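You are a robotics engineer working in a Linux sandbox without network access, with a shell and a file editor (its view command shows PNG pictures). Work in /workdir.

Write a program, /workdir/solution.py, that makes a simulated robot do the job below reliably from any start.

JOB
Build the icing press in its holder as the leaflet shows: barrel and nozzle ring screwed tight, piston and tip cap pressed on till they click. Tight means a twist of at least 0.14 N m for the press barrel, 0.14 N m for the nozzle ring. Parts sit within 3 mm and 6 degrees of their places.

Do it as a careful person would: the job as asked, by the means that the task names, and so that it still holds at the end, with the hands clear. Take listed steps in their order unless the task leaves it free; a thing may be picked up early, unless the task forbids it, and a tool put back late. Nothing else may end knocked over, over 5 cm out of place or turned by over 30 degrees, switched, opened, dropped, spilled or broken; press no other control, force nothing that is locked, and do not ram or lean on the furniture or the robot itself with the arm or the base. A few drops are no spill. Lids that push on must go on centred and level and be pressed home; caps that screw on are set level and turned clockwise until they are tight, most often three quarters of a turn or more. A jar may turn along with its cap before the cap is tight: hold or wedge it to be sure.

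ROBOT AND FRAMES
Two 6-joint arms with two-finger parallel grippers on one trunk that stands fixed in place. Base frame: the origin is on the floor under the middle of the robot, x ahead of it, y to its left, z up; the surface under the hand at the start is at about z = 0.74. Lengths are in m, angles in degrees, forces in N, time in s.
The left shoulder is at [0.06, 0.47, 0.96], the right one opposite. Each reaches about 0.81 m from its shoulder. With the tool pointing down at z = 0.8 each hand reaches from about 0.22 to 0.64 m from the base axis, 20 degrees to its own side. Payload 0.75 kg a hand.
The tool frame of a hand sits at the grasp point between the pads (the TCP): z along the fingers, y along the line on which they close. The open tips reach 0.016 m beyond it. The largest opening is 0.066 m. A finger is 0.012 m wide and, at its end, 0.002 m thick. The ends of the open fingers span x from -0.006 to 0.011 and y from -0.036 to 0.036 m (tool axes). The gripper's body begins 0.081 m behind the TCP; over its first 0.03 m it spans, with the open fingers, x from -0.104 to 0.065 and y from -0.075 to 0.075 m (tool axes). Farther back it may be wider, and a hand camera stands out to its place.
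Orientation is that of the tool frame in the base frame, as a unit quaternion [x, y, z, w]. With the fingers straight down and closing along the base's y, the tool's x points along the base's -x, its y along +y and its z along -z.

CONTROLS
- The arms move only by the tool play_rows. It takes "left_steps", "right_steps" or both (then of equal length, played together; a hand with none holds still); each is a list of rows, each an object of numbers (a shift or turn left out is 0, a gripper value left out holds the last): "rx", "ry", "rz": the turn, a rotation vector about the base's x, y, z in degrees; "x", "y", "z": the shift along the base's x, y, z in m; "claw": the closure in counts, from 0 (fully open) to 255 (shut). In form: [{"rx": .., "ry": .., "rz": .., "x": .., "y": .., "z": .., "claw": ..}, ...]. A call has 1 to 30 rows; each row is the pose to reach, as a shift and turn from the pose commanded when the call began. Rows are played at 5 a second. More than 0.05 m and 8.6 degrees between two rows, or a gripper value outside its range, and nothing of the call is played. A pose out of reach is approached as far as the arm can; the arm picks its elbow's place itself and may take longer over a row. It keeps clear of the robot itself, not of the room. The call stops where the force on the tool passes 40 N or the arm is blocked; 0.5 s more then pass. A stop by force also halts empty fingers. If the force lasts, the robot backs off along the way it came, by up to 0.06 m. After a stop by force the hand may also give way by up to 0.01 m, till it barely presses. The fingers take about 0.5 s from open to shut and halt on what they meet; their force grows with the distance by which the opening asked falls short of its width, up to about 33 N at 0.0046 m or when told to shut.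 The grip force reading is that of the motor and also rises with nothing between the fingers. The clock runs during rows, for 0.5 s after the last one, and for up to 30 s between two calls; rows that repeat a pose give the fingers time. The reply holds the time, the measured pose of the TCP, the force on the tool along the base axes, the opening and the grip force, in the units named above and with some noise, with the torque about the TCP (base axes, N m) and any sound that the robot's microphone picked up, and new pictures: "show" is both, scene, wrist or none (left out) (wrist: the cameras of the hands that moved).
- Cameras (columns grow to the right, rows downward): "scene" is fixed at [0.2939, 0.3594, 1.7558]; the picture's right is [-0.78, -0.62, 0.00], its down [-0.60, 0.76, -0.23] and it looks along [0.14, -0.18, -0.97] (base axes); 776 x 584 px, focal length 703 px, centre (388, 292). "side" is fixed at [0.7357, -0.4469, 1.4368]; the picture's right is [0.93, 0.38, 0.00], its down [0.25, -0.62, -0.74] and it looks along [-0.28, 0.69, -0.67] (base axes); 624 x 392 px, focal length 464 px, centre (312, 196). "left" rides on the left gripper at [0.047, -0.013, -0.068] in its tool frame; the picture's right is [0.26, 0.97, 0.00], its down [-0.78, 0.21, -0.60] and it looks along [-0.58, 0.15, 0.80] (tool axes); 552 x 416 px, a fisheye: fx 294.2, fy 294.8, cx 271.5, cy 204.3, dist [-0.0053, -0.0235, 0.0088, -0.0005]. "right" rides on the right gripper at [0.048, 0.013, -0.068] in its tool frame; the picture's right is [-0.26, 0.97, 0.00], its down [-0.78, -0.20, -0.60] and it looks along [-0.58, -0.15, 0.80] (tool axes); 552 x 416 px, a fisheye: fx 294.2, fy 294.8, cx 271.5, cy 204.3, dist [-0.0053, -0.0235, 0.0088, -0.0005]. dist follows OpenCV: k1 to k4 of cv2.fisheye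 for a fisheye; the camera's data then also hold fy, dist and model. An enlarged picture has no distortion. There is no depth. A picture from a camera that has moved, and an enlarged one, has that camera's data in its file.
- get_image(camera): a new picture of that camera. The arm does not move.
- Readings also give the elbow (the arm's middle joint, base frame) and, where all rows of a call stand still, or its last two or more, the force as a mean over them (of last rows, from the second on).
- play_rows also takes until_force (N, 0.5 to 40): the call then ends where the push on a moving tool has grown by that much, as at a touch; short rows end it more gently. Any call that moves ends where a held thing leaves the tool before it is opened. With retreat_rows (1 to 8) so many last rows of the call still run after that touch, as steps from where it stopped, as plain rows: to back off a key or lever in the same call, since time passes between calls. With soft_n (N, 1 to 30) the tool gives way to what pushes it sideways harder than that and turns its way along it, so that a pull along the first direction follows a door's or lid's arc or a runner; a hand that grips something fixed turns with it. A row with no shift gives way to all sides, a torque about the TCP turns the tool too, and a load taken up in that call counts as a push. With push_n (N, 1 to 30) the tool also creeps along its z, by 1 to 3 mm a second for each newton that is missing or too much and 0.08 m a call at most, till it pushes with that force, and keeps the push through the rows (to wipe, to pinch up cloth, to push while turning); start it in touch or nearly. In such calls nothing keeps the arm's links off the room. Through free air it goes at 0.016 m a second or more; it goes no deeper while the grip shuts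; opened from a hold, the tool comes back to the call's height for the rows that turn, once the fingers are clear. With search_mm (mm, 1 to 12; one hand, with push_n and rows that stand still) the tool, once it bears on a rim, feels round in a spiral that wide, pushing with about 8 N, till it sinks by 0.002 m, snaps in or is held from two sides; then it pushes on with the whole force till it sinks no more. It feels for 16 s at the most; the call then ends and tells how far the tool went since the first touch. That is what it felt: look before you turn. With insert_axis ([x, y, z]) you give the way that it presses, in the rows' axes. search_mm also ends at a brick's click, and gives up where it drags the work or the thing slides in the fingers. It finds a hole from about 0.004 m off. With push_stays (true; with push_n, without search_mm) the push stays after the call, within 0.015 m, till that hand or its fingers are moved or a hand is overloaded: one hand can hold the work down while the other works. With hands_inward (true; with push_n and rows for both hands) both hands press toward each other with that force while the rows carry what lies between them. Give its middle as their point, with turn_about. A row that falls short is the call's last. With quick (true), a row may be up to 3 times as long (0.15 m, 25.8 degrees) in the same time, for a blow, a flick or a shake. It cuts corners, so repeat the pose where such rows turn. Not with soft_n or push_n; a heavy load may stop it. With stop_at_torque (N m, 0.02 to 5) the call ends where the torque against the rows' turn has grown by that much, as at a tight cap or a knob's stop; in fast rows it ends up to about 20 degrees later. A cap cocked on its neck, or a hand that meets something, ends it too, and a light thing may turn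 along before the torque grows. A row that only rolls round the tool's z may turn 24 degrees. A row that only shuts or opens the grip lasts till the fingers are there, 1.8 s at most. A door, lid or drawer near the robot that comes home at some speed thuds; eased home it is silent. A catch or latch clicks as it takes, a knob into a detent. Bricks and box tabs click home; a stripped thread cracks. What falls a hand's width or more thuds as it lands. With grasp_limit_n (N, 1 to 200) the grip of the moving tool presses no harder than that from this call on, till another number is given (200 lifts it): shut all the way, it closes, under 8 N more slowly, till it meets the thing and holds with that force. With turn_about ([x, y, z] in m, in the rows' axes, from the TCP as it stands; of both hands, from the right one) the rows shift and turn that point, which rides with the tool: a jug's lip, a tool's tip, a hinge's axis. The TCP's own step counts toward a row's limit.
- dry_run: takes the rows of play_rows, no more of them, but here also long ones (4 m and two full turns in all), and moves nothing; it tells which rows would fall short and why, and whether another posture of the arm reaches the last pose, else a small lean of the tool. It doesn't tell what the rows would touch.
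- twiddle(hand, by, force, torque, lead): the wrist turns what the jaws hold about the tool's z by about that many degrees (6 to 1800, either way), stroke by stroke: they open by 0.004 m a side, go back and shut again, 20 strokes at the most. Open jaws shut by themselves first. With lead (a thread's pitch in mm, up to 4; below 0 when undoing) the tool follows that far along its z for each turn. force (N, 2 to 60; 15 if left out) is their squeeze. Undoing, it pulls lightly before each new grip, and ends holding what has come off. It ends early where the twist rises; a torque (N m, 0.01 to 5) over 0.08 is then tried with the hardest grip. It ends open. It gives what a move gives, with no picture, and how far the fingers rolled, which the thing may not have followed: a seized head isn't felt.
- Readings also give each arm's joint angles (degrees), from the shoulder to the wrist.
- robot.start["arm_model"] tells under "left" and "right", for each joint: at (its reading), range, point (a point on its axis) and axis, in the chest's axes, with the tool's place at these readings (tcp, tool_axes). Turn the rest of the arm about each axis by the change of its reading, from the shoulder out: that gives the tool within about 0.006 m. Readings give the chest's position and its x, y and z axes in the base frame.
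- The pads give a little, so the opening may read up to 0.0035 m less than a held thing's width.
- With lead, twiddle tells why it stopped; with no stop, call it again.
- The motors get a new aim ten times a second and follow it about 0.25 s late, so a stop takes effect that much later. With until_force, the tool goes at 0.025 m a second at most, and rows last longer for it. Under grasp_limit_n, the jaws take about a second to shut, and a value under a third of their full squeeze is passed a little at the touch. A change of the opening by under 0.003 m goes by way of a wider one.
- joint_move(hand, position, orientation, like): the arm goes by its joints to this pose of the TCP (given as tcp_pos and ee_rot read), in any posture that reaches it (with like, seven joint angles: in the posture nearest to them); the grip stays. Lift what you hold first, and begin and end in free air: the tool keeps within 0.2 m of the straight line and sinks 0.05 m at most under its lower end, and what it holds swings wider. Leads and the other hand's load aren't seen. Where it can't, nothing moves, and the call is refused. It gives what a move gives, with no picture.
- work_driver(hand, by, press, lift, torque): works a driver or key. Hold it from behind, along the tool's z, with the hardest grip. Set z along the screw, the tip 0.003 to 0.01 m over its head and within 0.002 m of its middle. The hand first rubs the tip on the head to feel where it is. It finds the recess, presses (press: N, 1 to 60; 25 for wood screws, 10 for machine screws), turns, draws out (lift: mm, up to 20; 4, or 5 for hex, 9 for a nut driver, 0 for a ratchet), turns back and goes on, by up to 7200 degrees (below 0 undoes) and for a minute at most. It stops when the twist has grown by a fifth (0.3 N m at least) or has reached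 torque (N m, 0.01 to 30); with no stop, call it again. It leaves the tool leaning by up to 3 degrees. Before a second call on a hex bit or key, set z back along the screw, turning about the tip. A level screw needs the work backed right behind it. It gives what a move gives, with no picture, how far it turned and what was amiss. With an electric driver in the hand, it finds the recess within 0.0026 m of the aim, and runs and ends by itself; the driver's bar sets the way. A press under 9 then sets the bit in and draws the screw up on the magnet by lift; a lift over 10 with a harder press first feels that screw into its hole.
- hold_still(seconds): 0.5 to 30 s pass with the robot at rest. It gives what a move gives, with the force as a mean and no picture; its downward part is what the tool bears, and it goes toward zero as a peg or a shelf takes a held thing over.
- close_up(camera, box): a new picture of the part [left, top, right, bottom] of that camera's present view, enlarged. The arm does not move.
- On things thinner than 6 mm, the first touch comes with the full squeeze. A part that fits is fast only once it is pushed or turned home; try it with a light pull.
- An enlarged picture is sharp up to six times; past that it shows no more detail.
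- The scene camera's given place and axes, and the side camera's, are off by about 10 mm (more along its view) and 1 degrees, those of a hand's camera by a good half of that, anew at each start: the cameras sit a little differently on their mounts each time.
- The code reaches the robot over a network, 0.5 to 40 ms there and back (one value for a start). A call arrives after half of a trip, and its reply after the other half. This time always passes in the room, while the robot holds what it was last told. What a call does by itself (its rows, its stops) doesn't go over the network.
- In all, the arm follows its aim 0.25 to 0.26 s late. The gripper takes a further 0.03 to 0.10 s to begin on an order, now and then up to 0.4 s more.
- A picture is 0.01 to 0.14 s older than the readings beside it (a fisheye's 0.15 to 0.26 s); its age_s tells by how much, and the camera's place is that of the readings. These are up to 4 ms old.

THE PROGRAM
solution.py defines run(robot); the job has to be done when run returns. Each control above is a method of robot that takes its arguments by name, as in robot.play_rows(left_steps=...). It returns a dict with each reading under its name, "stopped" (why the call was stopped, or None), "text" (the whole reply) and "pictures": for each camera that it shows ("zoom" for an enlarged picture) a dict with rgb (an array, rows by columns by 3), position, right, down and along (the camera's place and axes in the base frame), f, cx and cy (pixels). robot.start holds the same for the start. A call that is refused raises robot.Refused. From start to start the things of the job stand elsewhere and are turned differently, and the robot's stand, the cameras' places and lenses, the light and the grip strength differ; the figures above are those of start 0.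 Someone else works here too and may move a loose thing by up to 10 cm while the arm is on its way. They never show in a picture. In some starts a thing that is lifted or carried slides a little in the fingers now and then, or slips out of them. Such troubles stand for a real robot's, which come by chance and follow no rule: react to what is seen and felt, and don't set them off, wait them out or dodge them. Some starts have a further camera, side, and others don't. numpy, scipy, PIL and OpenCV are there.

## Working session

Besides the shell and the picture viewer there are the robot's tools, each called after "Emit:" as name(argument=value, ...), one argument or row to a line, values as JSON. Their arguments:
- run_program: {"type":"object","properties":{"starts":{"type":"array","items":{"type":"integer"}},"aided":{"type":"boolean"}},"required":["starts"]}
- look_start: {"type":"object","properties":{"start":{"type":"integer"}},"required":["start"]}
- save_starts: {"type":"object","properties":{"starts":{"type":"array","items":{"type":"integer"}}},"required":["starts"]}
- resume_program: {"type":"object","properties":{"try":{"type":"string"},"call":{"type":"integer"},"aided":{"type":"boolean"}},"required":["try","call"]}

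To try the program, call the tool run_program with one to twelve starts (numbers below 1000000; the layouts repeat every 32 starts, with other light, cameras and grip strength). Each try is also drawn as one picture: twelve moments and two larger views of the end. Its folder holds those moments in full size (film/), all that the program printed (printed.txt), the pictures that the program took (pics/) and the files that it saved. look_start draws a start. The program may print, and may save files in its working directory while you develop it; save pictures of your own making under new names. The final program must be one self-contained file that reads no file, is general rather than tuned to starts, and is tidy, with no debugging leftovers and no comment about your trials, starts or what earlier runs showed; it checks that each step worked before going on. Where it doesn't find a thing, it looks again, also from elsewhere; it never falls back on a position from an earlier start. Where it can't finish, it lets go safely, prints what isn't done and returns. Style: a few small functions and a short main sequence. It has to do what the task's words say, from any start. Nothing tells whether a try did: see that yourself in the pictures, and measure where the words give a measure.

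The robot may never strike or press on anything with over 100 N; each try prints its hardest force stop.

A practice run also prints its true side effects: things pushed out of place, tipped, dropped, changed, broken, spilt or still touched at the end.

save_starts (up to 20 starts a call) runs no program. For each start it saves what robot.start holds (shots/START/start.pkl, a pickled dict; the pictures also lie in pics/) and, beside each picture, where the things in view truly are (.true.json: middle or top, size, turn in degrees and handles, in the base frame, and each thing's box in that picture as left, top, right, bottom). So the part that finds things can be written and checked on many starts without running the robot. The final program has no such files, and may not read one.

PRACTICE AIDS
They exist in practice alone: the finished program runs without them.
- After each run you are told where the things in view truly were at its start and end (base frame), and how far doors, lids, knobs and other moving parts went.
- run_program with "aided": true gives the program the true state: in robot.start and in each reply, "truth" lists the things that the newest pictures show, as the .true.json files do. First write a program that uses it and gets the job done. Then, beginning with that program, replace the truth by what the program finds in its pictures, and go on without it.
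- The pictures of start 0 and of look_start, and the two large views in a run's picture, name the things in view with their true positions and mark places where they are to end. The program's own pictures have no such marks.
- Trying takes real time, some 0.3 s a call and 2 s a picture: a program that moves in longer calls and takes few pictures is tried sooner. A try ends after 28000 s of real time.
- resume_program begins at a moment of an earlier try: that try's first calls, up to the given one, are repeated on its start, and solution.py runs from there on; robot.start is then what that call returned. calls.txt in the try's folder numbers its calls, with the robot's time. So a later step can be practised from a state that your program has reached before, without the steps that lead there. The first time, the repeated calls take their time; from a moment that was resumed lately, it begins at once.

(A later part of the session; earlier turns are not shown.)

Emit:
run_program(
  starts=[4,6,7,11,12,15],
  aided=true,
)

```text
start 4: the program ran to its end; ended at 526 s after 358 calls; force stops 0; side effects: none; picture: runs/030_start4/film.png
truly, at the start (base frame, m): press holder middle [0.3, -0.046, 0.774], turned -60.0 degrees; plunger middle [0.469, 0.176, 0.789], turned 78.0 degrees; winged press head middle [0.487, -0.234, 0.75], turned 53.0 degrees; piston seal middle [0.443, 0.029, 0.744], turned -123.0 degrees; star nozzle middle [0.541, -0.047, 0.76], turned -144.0 degrees; piston middle [0.341, 0.124, 0.75], turned -22.0 degrees; press barrel middle [0.383, 0.202, 0.793], turned 62.0 degrees; nozzle ring middle [0.527, 0.079, 0.749], turned 64.0 degrees; tip cap middle [0.451, 0.105, 0.75], turned -10.0 degrees
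truly, at the end (base frame, m): press holder middle [0.3, -0.046, 0.774], turned -60.0 degrees; plunger middle [0.465, 0.175, 0.789], turned 76.0 degrees; winged press head middle [0.482, -0.233, 0.75], turned 53.0 degrees; piston seal middle [0.41, -0.028, 0.744], turned 114.0 degrees; star nozzle middle [0.541, -0.046, 0.76], turned -144.0 degrees; piston middle [0.34, 0.123, 0.75], turned -16.0 degrees; press barrel middle [0.38, 0.201, 0.793], turned 62.0 degrees; nozzle ring middle [0.53, 0.049, 0.749], turned 61.0 degrees; tip cap middle [0.406, 0.14, 0.75], turned 88.0 degrees; lid middle [0.58, 0.51, 0.828], turned -90.0 degrees; cake tin middle [0.57, -0.51, 0.777], turned -90.0 degrees; biscuit tin middle [0.58, 0.51, 0.782], turned -90.0 degrees

start 6: the program ran to its end; ended at 518 s after 350 calls; force stops 0; side effects: none; picture: runs/030_start6/film.png
truly, at the start (base frame, m): press holder middle [0.446, 0.109, 0.774], turned 78.0 degrees; plunger middle [0.62, -0.047, 0.789], turned 69.0 degrees; winged press head middle [0.366, -0.113, 0.75], turned -129.0 degrees; piston seal middle [0.536, -0.181, 0.744], turned -40.0 degrees; star nozzle middle [0.504, -0.054, 0.76], turned 15.0 degrees; piston middle [0.504, 0.392, 0.75], turned -133.0 degrees; press barrel middle [0.484, 0.282, 0.793], turned 176.0 degrees; nozzle ring middle [0.596, 0.388, 0.749], turned -123.0 degrees; tip cap middle [0.579, 0.097, 0.75], turned -179.0 degrees
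truly, at the end (base frame, m): press holder middle [0.446, 0.109, 0.774], turned 78.0 degrees; plunger middle [0.481, -0.103, 0.751], turned 118.0 degrees; winged press head middle [0.357, -0.133, 0.75], turned -128.0 degrees; piston seal middle [0.538, -0.18, 0.744], turned -43.0 degrees; star nozzle middle [0.505, -0.055, 0.76], turned 15.0 degrees; piston middle [0.504, 0.393, 0.75], turned -120.0 degrees; press barrel middle [0.485, 0.285, 0.793], turned 175.0 degrees; nozzle ring middle [0.586, 0.334, 0.749], turned 96.0 degrees; tip cap middle [0.551, 0.055, 0.75], turned 179.0 degrees; lid middle [0.63, 0.61, 0.828], turned -90.0 degrees; cake tin middle [0.62, -0.41, 0.777], turned -90.0 degrees; biscuit tin middle [0.63, 0.61, 0.782], turned -90.0 degrees

start 7: the program ran to its end; ended at 522 s after 352 calls; force stops 0; side effects: none; picture: runs/030_start7/film.png
truly, at the start (base frame, m): press holder middle [0.453, 0.131, 0.774], turned 64.0 degrees; plunger middle [0.365, -0.01, 0.789], turned -122.0 degrees; winged press head middle [0.415, -0.24, 0.75], turned 172.0 degrees; piston seal middle [0.447, -0.103, 0.744], turned 88.0 degrees; star nozzle middle [0.313, 0.102, 0.76], turned -160.0 degrees; piston middle [0.545, 0.271, 0.75], turned -2.0 degrees; press barrel middle [0.312, 0.213, 0.793], turned 23.0 degrees; nozzle ring middle [0.597, 0.071, 0.749], turned -169.0 degrees; tip cap middle [0.611, -0.219, 0.75], turned 27.0 degrees
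truly, at the end (base frame, m): press holder middle [0.453, 0.131, 0.774], turned 64.0 degrees; plunger middle [0.303, 0.073, 0.751], turned -146.0 degrees; winged press head middle [0.419, -0.241, 0.75], turned 172.0 degrees; piston seal middle [0.446, -0.103, 0.744], turned 88.0 degrees; star nozzle middle [0.323, 0.102, 0.76], turned -160.0 degrees; piston middle [0.545, 0.272, 0.75], turned -3.0 degrees; press barrel middle [0.366, 0.174, 0.774], turned 55.0 degrees; nozzle ring middle [0.598, 0.062, 0.749], turned -169.0 degrees; tip cap middle [0.604, -0.305, 0.75], turned -40.0 degrees; lid middle [0.58, 0.56, 0.828], turned -90.0 degrees; biscuit tin middle [0.58, 0.56, 0.782], turned -90.0 degrees; cake tin middle [0.57, -0.46, 0.777], turned -90.0 degrees

start 11: the program ran to its end; ended at 499 s after 343 calls; force stops 0; side effects: none; picture: runs/030_start11/film.png
truly, at the start (base frame, m): press holder middle [0.424, 0.136, 0.774], turned -104.0 degrees; plunger middle [0.611, 0.106, 0.789], turned 79.0 degrees; winged press head middle [0.46, -0.273, 0.75], turned 16.0 degrees; piston seal middle [0.442, -0.148, 0.744], turned -112.0 degrees; star nozzle middle [0.585, -0.058, 0.76], turned 26.0 degrees; piston middle [0.577, 0.293, 0.75], turned 79.0 degrees; press barrel middle [0.454, -0.056, 0.793], turned 102.0 degrees; nozzle ring middle [0.394, 0.337, 0.749], turned -45.0 degrees; tip cap middle [0.324, -0.041, 0.75], turned -170.0 degrees; cake tin middle [0.57, -0.51, 0.777], turned -90.0 degrees
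truly, at the end (base frame, m): press holder middle [0.424, 0.136, 0.774], turned -104.0 degrees; plunger middle [0.587, 0.218, 0.751], turned -5.0 degrees; winged press head middle [0.461, -0.263, 0.75], turned 17.0 degrees; piston seal middle [0.443, -0.15, 0.744], turned -111.0 degrees; star nozzle middle [0.587, -0.06, 0.76], turned 26.0 degrees; piston middle [0.591, 0.357, 0.75], turned -98.0 degrees; press barrel middle [0.387, -0.024, 0.793], turned 98.0 degrees; nozzle ring middle [0.443, 0.387, 0.749], turned -50.0 degrees; tip cap middle [0.322, -0.047, 0.75], turned -173.0 degrees; lid middle [0.58, 0.51, 0.828], turned -90.0 degrees; cake tin middle [0.57, -0.51, 0.777], turned -90.0 degrees; biscuit tin middle [0.58, 0.51, 0.782], turned -90.0 degrees

start 12: the program ran to its end; ended at 495 s after 361 calls; force stops 0; side effects: none; picture: runs/030_start12/film.png
truly, at the start (base frame, m): press holder middle [0.385, 0.127, 0.774], turned -12.0 degrees; plunger middle [0.424, 0.526, 0.789], turned -77.0 degrees; winged press head middle [0.348, -0.128, 0.75], turned 130.0 degrees; piston seal middle [0.521, 0.342, 0.744], turned 159.0 degrees; star nozzle middle [0.625, 0.111, 0.76], turned -172.0 degrees; piston middle [0.254, 0.308, 0.75], turned 117.0 degrees; press barrel middle [0.503, 0.433, 0.793], turned -156.0 degrees; nozzle ring middle [0.586, 0.209, 0.749], turned 50.0 degrees; tip cap middle [0.62, -0.141, 0.75], turned 19.0 degrees
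truly, at the end (base frame, m): press holder middle [0.385, 0.127, 0.774], turned -12.0 degrees; plunger middle [0.374, 0.586, 0.751], turned -159.0 degrees; winged press head middle [0.353, -0.127, 0.75], turned 130.0 degrees; piston seal middle [0.525, 0.339, 0.744], turned 169.0 degrees; star nozzle middle [0.659, 0.088, 0.76], turned -147.0 degrees; piston middle [0.256, 0.314, 0.75], turned 117.0 degrees; press barrel middle [0.499, 0.432, 0.793], turned -156.0 degrees; nozzle ring middle [0.59, 0.21, 0.749], turned 48.0 degrees; tip cap middle [0.574, -0.176, 0.75], turned -125.0 degrees; lid middle [0.58, 0.71, 0.828], turned -90.0 degrees; biscuit tin middle [0.58, 0.71, 0.782], turned -90.0 degrees; cake tin middle [0.57, -0.31, 0.777], turned -90.0 degrees

start 15: the program ran to its end; ended at 483 s after 335 calls; force stops 0; side effects: none; picture: runs/030_start15/film.png
truly, at the start (base frame, m): press holder middle [0.544, 0.146, 0.774], turned -134.0 degrees; plunger middle [0.452, -0.011, 0.789], turned -178.0 degrees; winged press head middle [0.304, 0.253, 0.75], turned 119.0 degrees; piston seal middle [0.385, 0.076, 0.744], turned -153.0 degrees; star nozzle middle [0.29, -0.04, 0.76], turned 61.0 degrees; piston middle [0.403, 0.295, 0.75], turned -176.0 degrees; press barrel middle [0.449, 0.391, 0.793], turned -167.0 degrees; nozzle ring middle [0.605, 0.314, 0.749], turned 93.0 degrees; tip cap middle [0.559, -0.075, 0.75], turned 53.0 degrees; cake tin middle [0.57, -0.36, 0.777], turned -90.0 degrees
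truly, at the end (base frame, m): press holder middle [0.544, 0.146, 0.774], turned -134.0 degrees; plunger middle [0.41, -0.084, 0.751], turned 147.0 degrees; winged press head middle [0.305, 0.251, 0.75], turned 117.0 degrees; piston seal middle [0.386, 0.078, 0.744], turned -152.0 degrees; star nozzle middle [0.291, -0.04, 0.76], turned 61.0 degrees; piston middle [0.395, 0.298, 0.75], turned -177.0 degrees; press barrel middle [0.428, 0.485, 0.766], turned -168.0 degrees; nozzle ring middle [0.609, 0.313, 0.749], turned 93.0 degrees; tip cap middle [0.556, -0.077, 0.75], turned 52.0 degrees; lid middle [0.58, 0.66, 0.828], turned -90.0 degrees; biscuit tin middle [0.58, 0.66, 0.782], turned -90.0 degrees; cake tin middle [0.57, -0.36, 0.777], turned -90.0 degrees
```

```bash
cd /workdir; ./sm 030; for d in runs/030*; do grep DROP $d/log.txt | cut -d' ' -f5- | tr '\n' ';'; echo; done
```

```text
== 030_start11 62:SETBACK the barrel is not where it should be 105:thud 150:thud 181:thud 222:thud 294:thud 330:thud 334:dropped  lowers=0
== 030_start12 90:thud 166:SETBACK the fingers have not got the nozzle 196:thud 226:thud 272:thud 309:thud 348:thud 352:dropped  lowers=0
== 030_start15 76:thud 122:thud 154:thud 183:thud 249:thud 321:thud 326:dropped  lowers=0
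== 030_start4 75:thud 227:SETBACK the fingers have not got the piston 271:thud 344:thud 349:dropped  lowers=0
== 030_start6 80:thud 124:thud 185:thud 215:thud 248:SETBACK the fingers have not got the piston 262:SETBACK the cap is not where it should be 304:thud 341:dropped  lowers=0
== 030_start7 77:thud 113:thud 149:thud 213:thud 259:thud 338:thud 343:dropped  lowers=0
plunger h121 tilt99 z11;nozzle h170 tilt0 z20;head h119 tilt0 z10;piston h123 tilt180 z10;cap h77 tilt0 z10;ring h185 tilt0 z9;seal h162 tilt0 z4;
barrel h88 tilt0 z53;plunger h80 tilt99 z11;head h169 tilt0 z10;piston h82 tilt0 z10;cap h101 tilt180 z10;ring h181 tilt0 z9;seal h170 tilt0 z4;
barrel h133 tilt92 z26;plunger h116 tilt99 z11;nozzle h185 tilt0 z20;head h184 tilt0 z10;piston h93 tilt0 z10;cap h161 tilt0 z10;ring h75 tilt0 z9;seal h185 tilt0 z4;
barrel h132 tilt0 z53;plunger h79 tilt0 z49;nozzle h83 tilt0 z20;head h150 tilt0 z10;cap h169 tilt180 z10;ring h82 tilt0 z9;seal h176 tilt180 z4;
barrel h110 tilt0 z53;plunger h182 tilt99 z11;nozzle h132 tilt0 z20;head h156 tilt0 z10;ring h131 tilt180 z9;seal h71 tilt0 z4;
barrel h154 tilt81 z34;plunger h124 tilt99 z11;nozzle h102 tilt0 z20;head h85 tilt0 z10;piston h156 tilt0 z10;cap h174 tilt180 z10;ring h116 tilt0 z9;seal h173 tilt0 z4;
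```

```bash
cd /workdir && ls && wc -l src/*.py && cat src/a_geometry.py src/b_things.py
```

```text
__pycache__
dev
lg
mk
pics
runs
shots
sm
solution.py
src
start0
view
  191 src/a_geometry.py
   46 src/b_things.py
  223 src/c_vision.py
  213 src/d_arm.py
  139 src/e_bench.py
  163 src/f_plan.py
  115 src/g_survey.py
  260 src/h_steps.py
 1350 total
import contextlib
import itertools
from collections import namedtuple

import cv2
import numpy as np
from numpy.linalg import inv, norm
from scipy.linalg import block_diag
from scipy.spatial import ConvexHull
from scipy.spatial.transform import Rotation

MM, DEG = 1e-3, np.pi / 180
TABLE = 0.74


# ---------------------------------------------------------------- poses and solids

def pose(place=(0, 0, 0), turn=(0, 0, 0)):
    """4x4 pose from a place and a rotation vector."""
    T = np.eye(4)
    T[:3, :3], T[:3, 3] = cv2.Rodrigues(np.array(turn, float))[0], place
    return T


def twist(T):
    """Place and rotation vector of a pose."""
    return np.r_[T[:3, 3], Rotation.from_matrix(T[:3, :3]).as_rotvec()]


def up(height):
    return pose((0, 0, height))


def yawed(angle):
    return pose(turn=(0, 0, angle))


def pitched(angle):
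    return pose(turn=(0, angle, 0))


def upright(T):
    return pose(T[:3, 3], (0, 0, np.arctan2(T[1, 0], T[0, 0])))


def apply(T, points):
    return np.asarray(points, float) @ T[:3, :3].T + T[:3, 3]


def unit(v):
    return v / (norm(v, axis=-1, keepdims=True) + 1e-12)


def dot(a, b):
    return (a * b).sum(-1)


def wrap(angle, period=2 * np.pi):
    return (angle + period / 2) % period - period / 2


def round_axis(radius, height, angles):
    return np.stack(np.broadcast_arrays(radius * np.cos(angles), radius * np.sin(angles), height), -1)


class Solid:
    """Samples along a solid's edges: corner, tangent, the two faces' normals, fillet, and whether it juts out.

    An edge whose fillet is given below 0 shows only where it lies on the outline.
    """

    def __init__(self, edges):
        columns = zip(*(np.broadcast_arrays(*edge) for edge in edges))
        self.corner, self.tangent, self.first, self.second, fillet, juts = map(np.vstack, columns)
        self.fillet, self.creased, self.juts = abs(fillet[:, :1]), fillet[:, 0] >= 0, juts[:, 0]
        self.middle = (self.corner.min(0) + self.corner.max(0)) / 2
        self.radius = norm(self.corner - self.middle, axis=1).max() + 3 * MM

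    def contour(self, eye):
        """Rows of point, tangent, a point just outside, blur (0 on the outline) and whether it faces the eye."""
        ray, middle = self.corner - eye, self.first + self.second
        facing = (dot(self.first, ray) < 0).astype(int) + (dot(self.second, ray) < 0)
        across = unit(np.cross(self.tangent, ray))
        side = np.where(dot(across, middle) < 0, -1, 1)[:, None]
        outward = np.where((facing == 1)[:, None], side * across, unit(middle * [1, 1, 0.6]))
        point = self.corner + self.fillet * (outward - middle / (1 + dot(self.first, self.second))[:, None])
        blur = (facing == 2) * (0.15 * MM + 0.25 * self.fillet[:, 0])
        shows = (facing == 1) & self.juts | (facing == 2) & self.creased
        return np.c_[point, side * self.tangent, self.corner + 0.25 * MM * outward, blur, shows]


class Lathe(Solid):
    """A solid of revolution. The profile (radius, height, fillet in mm) runs up the outside, then inward."""

    def __init__(self, *profile):
        profile = np.array(profile, float) * MM
        self.knots = profile[:, :2]
        self.steps = np.diff(self.knots, axis=0)
        self.normals = unit(self.steps[:, ::-1] * [1, -1])
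        edges = []
        for (r, z, fillet), a, b in zip(profile[1:], self.normals, self.normals[1:]):
            phi = np.linspace(0, 2 * np.pi, 16 if r < 9 * MM else 48, endpoint=False)
            edges.append((round_axis(r, z, phi), round_axis(1, 0, phi + np.pi / 2), round_axis(*a, phi),
                          round_axis(*b, phi), fillet, a[0] * b[1] > a[1] * b[0]))
        super().__init__(edges)
        self.wall = np.array([[*(knot + share * step), *normal]
                              for knot, step, normal in zip(self.knots, self.steps, self.normals) if normal[0] > 0.8
                              for share in np.linspace(0, 1, 2 + int(norm(step) / (2.3 * MM)))[1:-1]])

    def contour(self, eye):
        r, z, nr, nz = np.tile(self.wall, (2, 1)).T
        side = np.repeat([1, -1], len(self.wall))
        cosine = (nr * r + nz * (z - eye[2])) / (nr * norm(eye[:2]) + 1e-9)
        phi = np.arctan2(eye[1], eye[0]) + side * np.arccos(cosine.clip(-1, 1))
        point = round_axis(r, z, phi)
        limb = np.c_[point, -side[:, None] * round_axis(-nz, nr, phi), point + 0.25 * MM * round_axis(nr, nz, phi),
                     0 * r, abs(cosine) < 1]
        return np.vstack([super().contour(eye), limb])

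    def hides(self, points, eye):
        """Whether the line from each point to the eye crosses the surface."""
        p, d = points[:, None], (eye - points)[:, None]
        (r, z), (dr, dz) = self.knots[:-1].T, self.steps.T + 1e-7
        base, slope = r * dz + dr * (p[..., 2] - z), dr * d[..., 2]
        a = dz ** 2 * dot(d[..., :2], d[..., :2]) - slope ** 2
        b = dz ** 2 * dot(p[..., :2], d[..., :2]) - base * slope
        c = dz ** 2 * dot(p[..., :2], p[..., :2]) - base ** 2
        with np.errstate(all="ignore"):
            t = (-b + np.multiply.outer([1, -1], np.sqrt(b * b - a * c))) / a
            share = (p[..., 2] + t * d[..., 2] - z) / dz
        return ((t > 0) & (t < 1) & (share > 0) & (share < 1)).any((0, 2))


class Block(Solid):
    """A convex solid from its corners (mm)."""

    def __init__(self, corners, fillet=0.0):
        hull = ConvexHull(np.array(list(corners), float) * MM)
        self.planes, edges = hull.equations, []
        for (i, k), j in np.ndenumerate(hull.neighbors):
            first, second = self.planes[[i, j], :3]
            if i < j and first @ second < 0.985:
                a, b = hull.points[np.delete(hull.simplices[i], k)]
                count = 2 + int(1.9 * np.sqrt(norm(b - a) / MM) - 2.5)
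                edges.append((np.linspace(a, b, max(count, 2))[1:-1], unit(b - a), first, second, fillet * MM, True))
        super().__init__(edges)

    def hides(self, points, eye):
        height = points @ self.planes[:, :3].T + self.planes[:, 3]
        rate = (eye - points) @ self.planes[:, :3].T + 1e-12
        t = -height / rate
        return np.where(rate < 0, t, 0).max(1).clip(0) < np.where(rate > 0, t, 1).min(1).clip(None, 1)


class Star(Solid):
    """A level eight-pointed edge (mm) whose wall faces outward (1) or inward (-1)."""

    def __init__(self, radius, wave, height, wall):
        phi = np.arange(32) * np.pi / 16
        corner = round_axis(radius + wave * np.cos(8 * phi), height, phi) * MM
        tangent = unit(np.roll(corner, -1, 0) - np.roll(corner, 1, 0))
        super().__init__([(corner, tangent, np.cross(tangent, (0, 0, wall)), (0, 0, 1), 0, True)])

    def hides(self, points, eye):
        return np.zeros(len(points), bool)


def box(xs, ys, zs, fillet=0.0):
    return Block(itertools.product(xs, ys, zs), fillet)


class Frame:
    """A pose that rides on a parent frame, with the solids that stand in it."""

    def __init__(self, local, parent=None, solids=(), name=""):
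        self.local, self.parent, self.solids, self.name = local, parent, solids, name
        self.doubt, self.in_sight, self.seen, self.home = None, 0, 0.0, None

    @property
    def T(self):
        return self.parent.T @ self.local if self.parent else self.local

    @property
    def place(self):
        return self.T[:3, 3]

    def put(self, T, parent=None):
        self.local, self.parent = inv(parent.T) @ T if parent else T, parent

    def rides_on(self, other):
        return self is other or bool(self.parent and self.parent.rides_on(other))


# ---------------------------------------------------------------- the things of the job

SOFT = -0.01
SOLIDS = {
    "holder": [box((-80, 80), (-55, 55), (1.9, 23.65), 2.8),
               Lathe((21.4, 23.7, 0), (21.4, 28.4, -0.5), (17.85, 28.4, -0.5), (17.85, 23.7, 0)),
               *(box((44.05 * s, 60.05 * s), (-15.9, 15.9), (21, 55.85), 1.6) for s in (1, -1)),
               *(Block([(s * x, t * y, z) for x in (44.05, 60.05) for y, z in ((7.8, 54), (16.1, 54), (16.1, 68), (10.2, 68))], -1)
                 for s in (1, -1) for t in (1, -1))],
    "plunger": [Lathe((0, 0.9, 0), (17, 0.9, 0), (17, 16.2, 1.3), (4, 16.2, SOFT), (4, 95.5, SOFT), (2.8, 98, 0), (0, 98, 0))],
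    "head": [Lathe((4.4, 1.1, 0), (27, 1.1, 0), (27, 9, 0), (26, 10, SOFT), (20.5, 10, SOFT), (20.5, 18.5, 0),
                   (19.1, 20, SOFT), (5.9, 20, SOFT), (4.4, 18.6, 0), (4.4, 1.1, 0)),
             box((-64, 64), (-8, 8), (0.5, 9), 1.9)],
    "piston": [Lathe((0, 1, 0), (19.55, 1, 0), (19.55, 8.1, 0), (13.55, 8.1, 0), (13.55, 16, SOFT), (12.05, 20, 0), (0, 20, 0))],
    "seal": [Lathe((14.3, 4, 0), (14.3, 1.2, 0), (20.3, 1.2, 0), (20.3, 6.8, 0), (19.1, 8, SOFT), (15.5, 8, SOFT),
                   (14.3, 6.8, 0), (14.3, 4, 0))],
    "barrel": [Lathe((0, 1.15, 0), (27, 1.15, 0), (27, 13.3, 0), (26, 14.4, SOFT), (23.95, 14.4, 0), (23.95, 83.4, SOFT),
                     (25, 83.4, 0), (25, 89.2, 0), (24.1, 90.1, SOFT), (16.5, 90.1, SOFT), (16.5, 101.2, 0),
                     (15.7, 102, SOFT), (12.55, 102, SOFT), (12.55, 105.2, 0), (11.7, 106, SOFT), (9.7, 106, SOFT),
                     (8.9, 105.2, 0), (8.9, 90, SOFT), (0, 90, 0))],
    "nozzle": [Lathe((0, 0.75, 0), (16.25, 0.75, 0), (16.25, 3.8, 0.8), (14.3, 3.8, SOFT), (14.3, 11.2, SOFT),
                     (6.55, 40, 0)), Star(5.9, 0.78, 40.1, 1), Star(4.93, 0.65, 40.1, -1)],
    "ring": [Lathe((18, 0.95, 0), (22.1, 0.95, 0), (22.1, 18.05, 0.6), (14.8, 18.05, 0.5), (14.8, 15.85, 0),
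                   (18, 15.85, SOFT), (18, 0.95, 0))],
    "cap": [Lathe((0, 0.9, 0), (13, 0.9, 0), (13, 19.9, 1.4), (0, 19.9, 0))],
}
CLUTTER = {
    "leaflet": [Block([(x, y, z) for y in (-210, 210) for x, z in ((-96, 3), (-92, 0), (55, 265), (59, 262))], SOFT)],
    "biscuit tin": [Lathe((0, 0, 0), (98, 0, 0), (98, 71, SOFT), (101, 71, 0), (101, 87, 0), (0, 87, 0))],
    "cake tin": [Lathe((0, 0, 0), (101, 0, 0), (104, 75, 0), (99, 75, 0), (98, 3, 0), (0, 3, 0))],
}
HEIGHT = {name: max(solid.corner[:, 2].max() for solid in solids) for name, solids in (SOLIDS | CLUTTER).items()}

# In the leaflet's order: width and height at which the fingertips take it, what it sits on, how high, and how it is made fast.
Part = namedtuple("Part", "name width grip base seat fastening")
PARTS = {name: Part(name, width * MM, grip * MM, base, seat * MM, fastening) for name, width, grip, base, seat, fastening in (
    ("plunger", 8, 72, "holder", 24, None),
    ("head", 41, 12, "holder", 56, None),
    ("piston", 27, 10, "plunger", 89, "press"),
    ("seal", 40.6, 2, "piston", 9, None),
    ("barrel", 48, 72, "head", 10, "screw"),
    ("nozzle", 28.6, 5.5, "barrel", 102, None),
    ("ring", 44.2, 4, "barrel", 91, "screw"),
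    ("cap", 26, 4, "nozzle", 25, "press"))}
```

```bash
cd /workdir && cat src/c_vision.py src/d_arm.py
```

```text
# ---------------------------------------------------------------- pictures and edge fitting

class View:
    """A picture together with the frame of the camera that took it."""

    def __init__(self, picture, camera):
        self.camera, self.rgb, self.along = camera, picture["rgb"], np.array(picture["along"])
        self.lab = cv2.cvtColor(self.rgb.astype(np.float32) / 255, cv2.COLOR_RGB2Lab)
        self.focal = np.array([picture["f"], picture.get("fy", picture["f"])])
        self.centre = np.array([picture["cx"], picture["cy"]]) - 0.5
        self.fisheye = picture["dist"] if picture.get("model") == "fisheye" else None
        self.size = np.array(self.lab.shape[1::-1])

    def project(self, points):
        p = apply(inv(self.camera.T), points)
        if self.fisheye is None:
            return self.centre + self.focal * p[..., :2] / np.maximum(p[..., 2:], 1e-4)
        angle = np.arctan2(norm(p[..., :2], axis=-1, keepdims=True), p[..., 2:])
        bend = np.polyval([*self.fisheye[::-1], 1], np.minimum(angle, 1.5) ** 2)
        return self.centre + self.focal * unit(p[..., :2]) * angle * bend

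    def ray(self, pixel):
        """Direction in the room of a pixel."""
        flat = (np.asarray(pixel) - self.centre) / self.focal
        if self.fisheye is not None:
            angle = norm(flat)
            for _ in range(5):
                angle = norm(flat) / np.polyval([*self.fisheye[::-1], 1], angle ** 2)
            flat = unit(flat) * np.tan(angle)
        return self.camera.T[:3, :3] @ unit(np.r_[flat, 1])

    def on_level(self, pixel, height):
        eye, ray = self.camera.T[:3, 3], self.ray(pixel)
        return eye + ray * (height - eye[2]) / min(ray[2], -0.02)

    def shows(self, pixels):
        inside = ((pixels > 3) & (pixels < self.size - 4)).all(-1)
        return inside if self.fisheye is None else inside & (norm((pixels - self.centre) / self.focal, axis=-1) < 1)

    def scale(self, points):
        """Pixels per metre at these points."""
        return self.focal[0] / norm(points - self.camera.T[:3, 3], axis=-1)


def hidden(points, eye, bodies):
    mask = np.zeros(len(points), bool)
    rays = unit(points - eye)
    for body in bodies:
        T = body.T
        for solid in body.solids:
            middle = apply(T, solid.middle) - eye
            near = middle @ middle - (rays @ middle) ** 2 < solid.radius ** 2
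            if near.any():
                mask[near] |= solid.hides(apply(inv(T), points[near]), apply(inv(T), eye))
    return mask


class Trace:
    """The edges of one body that a view should show, and the picture's edges found near them."""

    def __init__(self, view, body, others=()):
        self.view, self.body = view, body
        eye = view.camera.T[:3, 3]
        rows = np.vstack([solid.contour(apply(inv(body.T), eye)) for solid in body.solids])
        keep = np.flatnonzero((rows[:, 10] > 0) & view.shows(view.project(apply(body.T, rows[:, :3]))))
        self.keep = keep[~hidden(apply(body.T, rows[keep, 6:9]), eye, {body, *others})]
        self.points, self.tangents, self.blur = rows[self.keep, :3], rows[self.keep, 3:6], rows[self.keep, 9]
        self.pixels = self.now()
        along = unit(view.project(apply(body.T, self.points + 0.1 * MM * self.tangents)) - self.pixels)
        self.normals = along[:, ::-1] * [1, -1]
        self.scale = view.scale(apply(body.T, self.points))

    def now(self):
        return self.view.project(apply(self.body.T, self.points))

    def measure(self, reach):
        """Finds the picture's edges within reach (m) across each sample: their offsets (px) and clearness."""
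        scale = np.median(self.scale)
        step = max(reach * scale / 12, 0.6)
        smooth = cv2.GaussianBlur(self.view.lab, (0, 0), max(0.6 * step, 0.7, 0.2 * MM * scale))
        across = self.pixels[:, None] + (step * np.arange(-14, 15))[:, None] * self.normals[:, None]
        along = (self.normals[:, ::-1] * [1, -1])[:, None] * max(0.25 * MM * scale, 0.7)
        strip = np.mean([cv2.remap(smooth, (across + k * along).astype(np.float32), None, cv2.INTER_LINEAR,
                                   borderMode=cv2.BORDER_REPLICATE) for k in range(-2, 3)], 0)
        slope = norm(strip[:, 2:] - strip[:, :-2], axis=-1) / min(step, 1) * max(0.2 * MM * scale, 1)
        before, peak, after = slope[:, :-2], slope[:, 1:-1], slope[:, 2:]
        grain = 0.3 + 3 * np.quantile(slope, 0.3)
        is_edge = (peak > before) & (peak >= after) & (peak > grain)
        self.offsets = step * (np.arange(-12, 13) + is_edge * (after - before) / (4 * peak - 2 * (before + after) + 1e-9))
        self.clearness = is_edge * peak ** 2 / (peak ** 2 + 3 * grain ** 2) * np.sqrt(peak / (peak.max(1, keepdims=True) + 1e-9))
        return self

    def misfit(self, slack):
        """For each sample, the way (m) to the likeliest edge, and how far that edge is believed."""
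        moved = dot(self.now() - self.pixels, self.normals)
        gaps = (self.offsets - moved[:, None]) / self.scale[:, None]
        belief = self.clearness * np.exp(-0.5 * (gaps / self.spread(slack)[:, None]) ** 2)
        best = np.arange(len(gaps)), belief.argmax(1)
        return gaps[best], belief[best] / (belief[best] + 0.15)

    def spread(self, slack):
        return np.sqrt(slack ** 2 + self.blur ** 2 + (0.6 / self.scale) ** 2)

    def slopes(self, frames):
        """How the samples move across their edges (m) with a small twist of each frame."""
        points = apply(self.body.T, self.points)
        pixels = self.view.project(points)
        pull = np.stack([dot(self.view.project(points + 1e-5 * axis) - pixels, self.normals)
                         for axis in np.eye(3)], 1) / (1e-5 * self.scale[:, None])
        columns = []
        for frame in frames:
            sign, T = self.body.rides_on(frame) - self.view.camera.rides_on(frame), frame.T
            columns += [sign * pull @ T[:3, :3], sign * np.cross(points - T[:3, 3], pull) @ T[:3, :3]]
        return np.hstack(columns)


def doubt(place, turn):
    """Covariance of a pose, from standard deviations in mm and degrees (one value, or one for each axis)."""
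    return np.diag(np.r_[np.ones(3) * place * MM, np.ones(3) * turn * DEG] + 1e-6) ** 2


def fit(views, bodies, doubts, others=(), reaches=(3, 1.2), believed=None):
    """Moves the frames in doubts, which are believed to lie about where they are, till the bodies match the views.

    Leaves in each frame its remaining doubt, and in each body how many edge samples were in sight and the share seen.
    """
    frames = list(doubts)
    before = [(believed or {}).get(frame, frame.local) for frame in frames]
    stiffness = block_diag(*(inv(doubts[frame]) for frame in frames))
    for reach in np.array(reaches) * MM:
        traces = [Trace(view, body, [*bodies, *others]) for view in views for body in bodies]
        traces = [trace.measure(reach) for trace in traces if len(trace.points) > 3]
        for slack in reach * np.array([0.5, 0.35, 0.25, 0.18, 0.14, 0.14]):
            drift = np.concatenate([twist(inv(old) @ frame.local) for old, frame in zip(before, frames)])
            normal, pull = stiffness.copy(), -stiffness @ drift
            for trace in traces:
                gaps, belief = trace.misfit(slack)
                slopes, weight = trace.slopes(frames), 0.3 * belief / trace.spread(slack) ** 2
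                normal += slopes.T @ (slopes * weight[:, None])
                pull += slopes.T @ (weight * gaps)
            for frame, step in zip(frames, np.linalg.solve(normal, pull).reshape(-1, 6)):
                frame.local = frame.local @ pose(step[:3], step[3:])
    for i, frame in enumerate(frames):
        frame.doubt = inv(normal)[6 * i:6 * i + 6, 6 * i:6 * i + 6]
    for body in bodies:
        belief = np.concatenate([[]] + [trace.misfit(reach / 6)[1] for trace in traces if trace.body is body])
        body.in_sight, body.seen = len(belief), (belief > 0.5).sum() / (len(belief) + 8)


def refit(views, body, believed, leeway, others):
    """Fits one body afresh from several first guesses within its leeway, and keeps the best match."""
    size = np.r_[1, 1, 1, [body.solids[0].radius] * 3]
    spans, axes = np.linalg.eigh(leeway * np.outer(size, size))
    steps = [sign * np.sqrt(span) * axis / size for span, axis in zip(spans, axes.T) if span > MM ** 2 for sign in (1.2, -1.2)]
    guesses = [(believed, (2, 1.2)), (believed, (12, 7, 4, 2, 1.2))] + [(believed @ pose(s[:3], s[3:]), (4, 2, 1.2)) for s in steps]
    results = [(body.seen + 0.02, body.local)]
    for body.local, reaches in guesses:
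        fit(views, [body], {body: leeway}, others, reaches, {body: believed})
        results.append((body.seen, body.local))
    body.seen, body.local = max(results, key=lambda result: result[0])


class EdgeMap:
    """A view's edges at a coarse grain (px), sorted by direction, for sliding outlines over."""

    def __init__(self, view, grain, mask=None):
        self.grain = max(grain, 1)
        small = cv2.resize(cv2.GaussianBlur(view.lab, (0, 0), 0.6 * self.grain), None,
                           fx=1 / self.grain, fy=1 / self.grain, interpolation=cv2.INTER_LINEAR)
        gx, gy = cv2.Sobel(small, -1, 1, 0) / 4, cv2.Sobel(small, -1, 0, 1) / 4
        across = np.array([norm(gx * np.cos(a) + gy * np.sin(a), axis=-1) for a in np.arange(12) * 15 * DEG])
        strongest = across.max(0)
        level = 2 + 1.5 * cv2.GaussianBlur(strongest, (0, 0), 3)
        self.maps = ((across - 1.5 * np.roll(across, 6, 0)).clip(0) / (strongest + level)).astype(np.float32)
        if mask is not None:
            self.maps *= cv2.resize(mask, small.shape[1::-1])

    def slide(self, traces, reach):
        """The best score of the traces' outline within reach (px), and the shift (px) that gives it."""
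        cells = np.rint((np.vstack([t.pixels for t in traces]) + 0.5) / self.grain - 0.5).astype(int)
        normals = np.vstack([t.normals for t in traces])
        turns = np.rint(np.arctan2(normals[:, 1], normals[:, 0]) / (15 * DEG)).astype(int) % 12
        n, (_, height, width) = int(reach / self.grain) + 1, self.maps.shape
        total = np.zeros((2 * n + 1, 2 * n + 1), np.float32)
        for (x, y), turn in zip(cells.tolist(), turns.tolist()):
            x0, y0, x1, y1 = max(x - n, 0), max(y - n, 0), min(x + n + 1, width), min(y + n + 1, height)
            total[y0 - y + n:y1 - y + n, x0 - x + n:x1 - x + n] += self.maps[turn, y0:y1, x0:x1]
        _, score, _, best = cv2.minMaxLoc(total)
        return score / (len(cells) + 10), (np.array(best) - n) * self.grain


def slide_body(view, body, starts, reach, grain, mask=None, others=()):
    """Score and pose of the body's best match at the same height and within reach (m) of each pose, best first."""
    edges, results = EdgeMap(view, grain * np.median([view.scale(start[:3, 3]) for start in starts]), mask), []
    for start in starts:
        trace = Trace(view, Frame(start, None, body.solids), others)
        if len(trace.points):
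            middle = apply(start, trace.points.mean(0))
            score, shift = edges.slide([trace], reach * view.scale(middle))
            results.append((score, pose(view.on_level(view.project(middle) + shift, middle[2]) - middle) @ start))
    return sorted(results, key=lambda result: -result[0])


def slide_camera(view, carrier, bodies, others, reach, grain, rolls=(0,)):
    """Turns the frame that carries the camera, by up to reach (rad), till the bodies match best."""
    start, eye, middle = carrier.T, view.camera.T[:3, 3], np.mean([body.T[:3, 3] for body in bodies], 0)
    edges, results = EdgeMap(view, grain * view.scale(middle)), []
    for roll in rolls:
        carrier.put(pose(eye, roll * unit(middle - eye)) @ pose(-eye) @ start)
        score, shift = edges.slide([Trace(view, body, [*bodies, *others]) for body in bodies], reach * view.focal[0])
        turn = np.cross(view.ray(view.project(middle) + shift), unit(middle - eye))
        results.append((score, pose(eye, turn) @ pose(-eye) @ carrier.T))
    score, best = max(results, key=lambda result: result[0])
    carrier.put(best)
    return score


def camera_pose(picture):
    T = pose(picture["position"])
    T[:3, :3] = Rotation.from_matrix(np.c_[picture["right"], picture["down"], picture["along"]]).as_matrix()
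    return T


# ---------------------------------------------------------------- the arms

UPPER, FORE, HAND = 0.30585, 0.3, 0.19975
SENSE, CRANK = {"left": [-1, 1, 1, -1, 1, -1], "right": 1}, np.array([0, 11.228, -11.228, 0, 0, 0]) * DEG
LOWEST, HIGHEST = np.array([[-165, -85, 16, -165, 14, -166], [165, 79, 160, 165, 121, 166]]) * DEG
SLACK = np.array([0.19, 0.62, 0.42, 0.12, 0.1, 0.18]) * DEG
STIFFNESS = np.array([200, 200, 240, 55, 80, 30])
OPEN, TIP = 66 * MM, np.array([4.3, 0, 16]) * MM
FINGERS = {s: [Block([(x, s * y, z) for x, z, ys in ((-0.8, 16, (0, 1.05)), (9.4, 16, (0, 1.05)), (-23.15, -48, (6.07, 28.3)),
                                                     (22.4, -48, (6.07, 28.3))) for y in ys], SOFT)] for s in (1, -1)}
KNUCKLES = {s: [Block([(x, s * y, z) for x, z, thick in ((0, -32, 21), (20, -32, 21), (33, -47, 26), (33, -81, 27), (0, -81, 27))
                       for y in (2, thick)]), box((-29, 20), (2 * s, 27 * s), (-81, -46))] for s in (1, -1)}


class Setback(Exception):
    """A step did not work out."""


def links(shoulder, q):
    """Poses of the upper arm, the forearm and the tool."""
    upper = pose(shoulder, (0, 0, q[0])) @ pitched(q[1])
    fore = upper @ pose((0, 0, UPPER), (0, q[2], 0))
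    return upper, fore, fore @ pose((0, 0, FORE), (0, 0, q[3])) @ pitched(q[4]) @ pose((0, 0, HAND), (0, 0, q[5]))


def joints(shoulder, T):
    """Joint angles, elbow up, for a pose of the tool; one out of reach is approached."""
    wrist = T[:3, 3] - HAND * T[:3, 2] - shoulder
    elbow = np.arccos(min((wrist @ wrist - UPPER ** 2 - FORE ** 2) / (2 * UPPER * FORE), np.cos(12 * DEG)))
    lift = np.arctan2(norm(wrist[:2]), wrist[2]) - np.arctan2(FORE * np.sin(elbow), UPPER + FORE * np.cos(elbow))
    swing = np.arctan2(wrist[1], wrist[0])
    R = (yawed(swing) @ pitched(lift + elbow)).T @ T
    return np.array([swing, lift, elbow, np.arctan2(R[1, 2], R[0, 2]), np.arccos(R[2, 2].clip(-1, 1)), np.arctan2(R[2, 1], -R[2, 0])])


def levers(shoulder, q, point):
    """How a point of the tool shifts, and how the tool turns, with each joint (columns)."""
    upper, fore, tool = links(shoulder, q)
    wrist = apply(fore, (0, 0, FORE))
    axes = np.array([(0, 0, 1), upper[:3, 1], fore[:3, 1], fore[:3, 2], (fore @ yawed(q[3]))[:3, 1], tool[:3, 2]])
    return np.c_[np.cross(axes, point - np.array([shoulder, shoulder, fore[:3, 3], wrist, wrist, wrist])), axes].T


def stride(a, b):
    """The step between two postures as a share of the longest that a row may make."""
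    step = twist(inv(links((0, 0, 0), a)[2]) @ links((0, 0, 0), b)[2])
    return max(norm(step[:3]) / 0.047, norm(step[3:]) / (8.2 * DEG))


def sag(q):
    """How far the arm's weight bends each joint away from its aim."""
    fore = FORE * np.sin(q[1] + q[2]) + 0.4 * HAND * np.sin(q[1] + q[2] + q[4])
    return np.array([0, 2.3 * (fore + UPPER * np.sin(q[1])), 1.9 * fore, 0, 0, 0]) * DEG


def derivative(T, varied):
    """Twists that lead from a pose to each of several poses, per 1e-4 of whatever was varied."""
    return np.array([twist(inv(T) @ other) for other in varied]).T / 1e-4


class Arm:
    """One arm. It learns from its camera how the tool's true pose differs from the read one, and steers by that."""

    ERROR = np.r_[[2.5 * DEG] * 6, 0.7, 0.7, [25 * MM] * 2, 12 * MM, [1 * MM] * 3, [0.5 * DEG] * 3]
    DRIFT = np.r_[[0.22 * DEG] * 6, 0, 0, [0.9 * MM] * 3, [0] * 6]

    def __init__(self, robot, side):
        self.robot, self.side, start = robot, side, robot.start
        self.shoulder = np.add(start["chest position"], start["arm_model"][side]["point"][1])
        self.error, self.error_doubt = 0 * self.ERROR, np.diag(self.ERROR ** 2)
        self.tool, self.point, self.trim, self.lean = Frame(pose()), TIP, np.zeros(6), np.zeros(6)
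        self.q = self.aim = self.meant = None
        self.clicked = False
        self.fingers = [Frame(pose(), self.tool, FINGERS[s], "finger") for s in (1, -1)]
        self.hand = self.fingers + [Frame(pose(), finger, KNUCKLES[s]) for finger, s in zip(self.fingers, (1, -1))]
        self.read(start)
        self.camera = Frame(inv(self.tool.T) @ camera_pose(start["pictures"][side]), self.tool)

    def true_pose(self, q, error=None):
        e = self.error if error is None else error
        bent = q + e[:6] + np.r_[0, e[6:8], 0, 0, 0] * sag(q)
        return links(self.shoulder + e[8:11], bent)[2] @ pose(e[11:14], e[14:])

    def joints_for(self, T):
        """The readings at which the tool truly has this pose."""
        e = self.error
        q = bent = joints(self.shoulder + e[8:11], T @ inv(pose(e[11:14], e[14:]))) - e[:6]
        for _ in range(2):
            q = bent - np.r_[0, e[6:8], 0, 0, 0] * sag(q)
        return q

    def reaches(self, T):
        """Whether the tool can go on to this pose within the joints' ranges, and without swinging round."""
        q = self.joints_for(T)
        return bool(((LOWEST < q) & (q < HIGHEST) & (abs(q - self.q) < 90 * DEG)).all())

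    def leaned(self, T):
        """The pose, leaned about the working point by the few degrees that the elbow may need to reach it."""
        point = apply(T, self.point)
        for _ in range(7):
            if self.joints_for(T)[2] < LOWEST[2]:
                T = pose(point, DEG * unit(np.cross(self.shoulder - point, T[:3, 2]))) @ pose(-point) @ T
        return T

    def doubt(self):
        slopes = self.error_slopes()
        return slopes @ self.error_doubt @ slopes.T

    def error_slopes(self):
        return derivative(self.true_pose(self.q), [self.true_pose(self.q, self.error + 1e-4 * e) for e in np.eye(len(self.error))])

    def learn(self):
        """Takes the tool's freshly fitted pose into the error model."""
        for _ in range(3):
            gain = self.error_doubt @ self.error_slopes().T @ inv(self.doubt())
            self.error = self.error + gain @ twist(inv(self.true_pose(self.q)) @ self.tool.T)
        self.error_doubt = self.error_doubt - gain @ (self.doubt() - self.tool.doubt - doubt(0.3, 0.1)) @ gain.T

    def read(self, reply):
        q = np.delete(reply[f"{self.side}_joint angles"], 2) * SENSE[self.side] * DEG + CRANK
        T = links(self.shoulder, q)[2]
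        q += np.linalg.pinv(levers(self.shoulder, q, T[:3, 3])[:3]) @ (reply[f"{self.side}_tcp_pos"] - T[:3, 3])
        if self.q is not None:
            self.error_doubt = self.error_doubt + np.diag(self.DRIFT ** 2) * min(norm(q - self.q), 1)
        self.q, self.width = q, reply[f"{self.side}_gripper_width"]
        self.clicked |= any(sound in (reply.get("heard") or "") for sound in ("snap", "click"))
        self.force, self.torque = np.array(reply[f"{self.side}_ft_force"]), np.array(reply[f"{self.side}_ft_torque"])
        self.tool.put(self.true_pose(q))
        for finger, s in zip(self.fingers, (1, -1)):
            finger.local = pose((0, s * self.width / 2, 0))
        if reply["stopped"]:
            self.aim = self.meant = q
            raise Setback(f"the {self.side} arm stopped: {reply['stopped']}")

    def reset_aim(self, q):
        """A move by the joints, after which the commanded pose is known."""
        T = links(self.shoulder, q)[2]
        self.read(self.robot.joint_move(hand=self.side, position=T[:3, 3].tolist(),
                                        orientation=Rotation.from_matrix(T[:3, :3]).as_quat().tolist()))
        self.aim, self.meant = q, self.q

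    def play(self, aims, claw=None, **options):
        """Commands these joint angles one after the other."""
        for first in range(0, len(aims), 30):
            start, rows = links(self.shoulder, self.aim)[2], []
            for self.aim in aims[first:first + 30]:
                T = links(self.shoulder, self.aim)[2]
                step = np.r_[T[:3, 3] - start[:3, 3], twist(T @ inv(start))[3:] / DEG]
                rows.append(dict(zip(("x", "y", "z", "rx", "ry", "rz"), step.tolist())) | ({} if claw is None else {"claw": claw}))
            self.read(self.robot.play_rows(**{f"{self.side}_steps": rows}, **options))

    def glide(self, path, push=0.0, claw=None, **options):
        """Goes through these readings, aiming ahead of them by what weight and friction take, and by push."""
        aims = [self.aim]
        for q in np.add(path, self.trim):
            way = q - self.meant
            self.lean = (self.lean + way / (0.06 * DEG)).clip(-1, 1)
            count = 1 + int(max(abs(way)[:3].sum() / 3.6, abs(way).sum() / 8) / DEG)
            aims += [(p - sag(p) + SLACK * self.lean + push).clip(LOWEST - 2 * DEG, HIGHEST + 2 * DEG)
                     for p in np.linspace(self.meant, q, count + 1)[1:]]
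            self.meant = q
        self.play([q for a, b in zip(aims, aims[1:]) for q in np.linspace(a, b, 2 + int(stride(a, b)))[1:]], claw, **options)

    def miss(self, goal):
        """The shift of the working point, and the turn, that are left to this pose of the tool."""
        return apply(goal, self.point) - apply(self.tool.T, self.point), twist(goal @ inv(self.tool.T))[3:]

    def correct(self, shift, turn):
        turn = turn - turn.clip(-0.25 * DEG, 0.25 * DEG)
        step = np.linalg.solve(levers(self.shoulder, self.q, apply(links(self.shoulder, self.q)[2], self.point)), np.r_[shift, turn])
        self.trim = (self.trim + 0.6 * step).clip(-DEG, DEG)

    def settle(self, goal, within=0.4 * MM, tries=10):
        """Corrects in free air till the working point is in line with the goal."""
        for _ in range(tries):
            self.glide([self.joints_for(goal)])
            shift, turn = self.miss(goal)
            if norm(shift * [1, 1, 0.5]) < within and norm(turn) < 0.4 * DEG + 12 * within:
                return
            self.correct(shift, turn)
        if norm(shift) > 12 * MM:
            raise Setback(f"the {self.side} arm falls short")

    def rest(self, claw=None, rows=1, **options):
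        """Takes the lead over friction out of the aim, so that the arm stands still."""
        self.lean *= 0
        self.glide([self.meant - self.trim] * rows, claw=claw, **options)

    def relax(self):
        """Aims where the arm is, so that it pushes no longer."""
        self.meant = self.q + self.trim
        self.rest()

    def open(self, width):
        self.rest(int(np.clip(255 * (1 - width / OPEN), 0, 255)), rows=4)

    def push_for(self, force):
        """By how much the aim has to lead for the working point to exert this force."""
        return force @ levers(self.shoulder, self.q, apply(links(self.shoulder, self.q)[2], self.point))[:3] / STIFFNESS

    def bear(self, goal, sink, force):
        """One step in touch with the work: in line with the goal, a little lower than now, and pushing down with the force."""
        goal = up(-self.miss(goal)[0][2] - sink) @ goal
        self.meant = self.q + self.trim
        self.glide([self.joints_for(goal)], self.push_for([0, 0, -force]))
        shift, turn = self.miss(goal)
        self.correct(shift * [0.5, 0.5, 0], turn * [0.5, 0.5, 0])

    def twisting(self):
        """The torque about the upright through the working point with which the work resists a clockwise turn."""
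        return (self.torque - np.cross(self.tool.T[:3, :3] @ self.point, self.force))[2]
```

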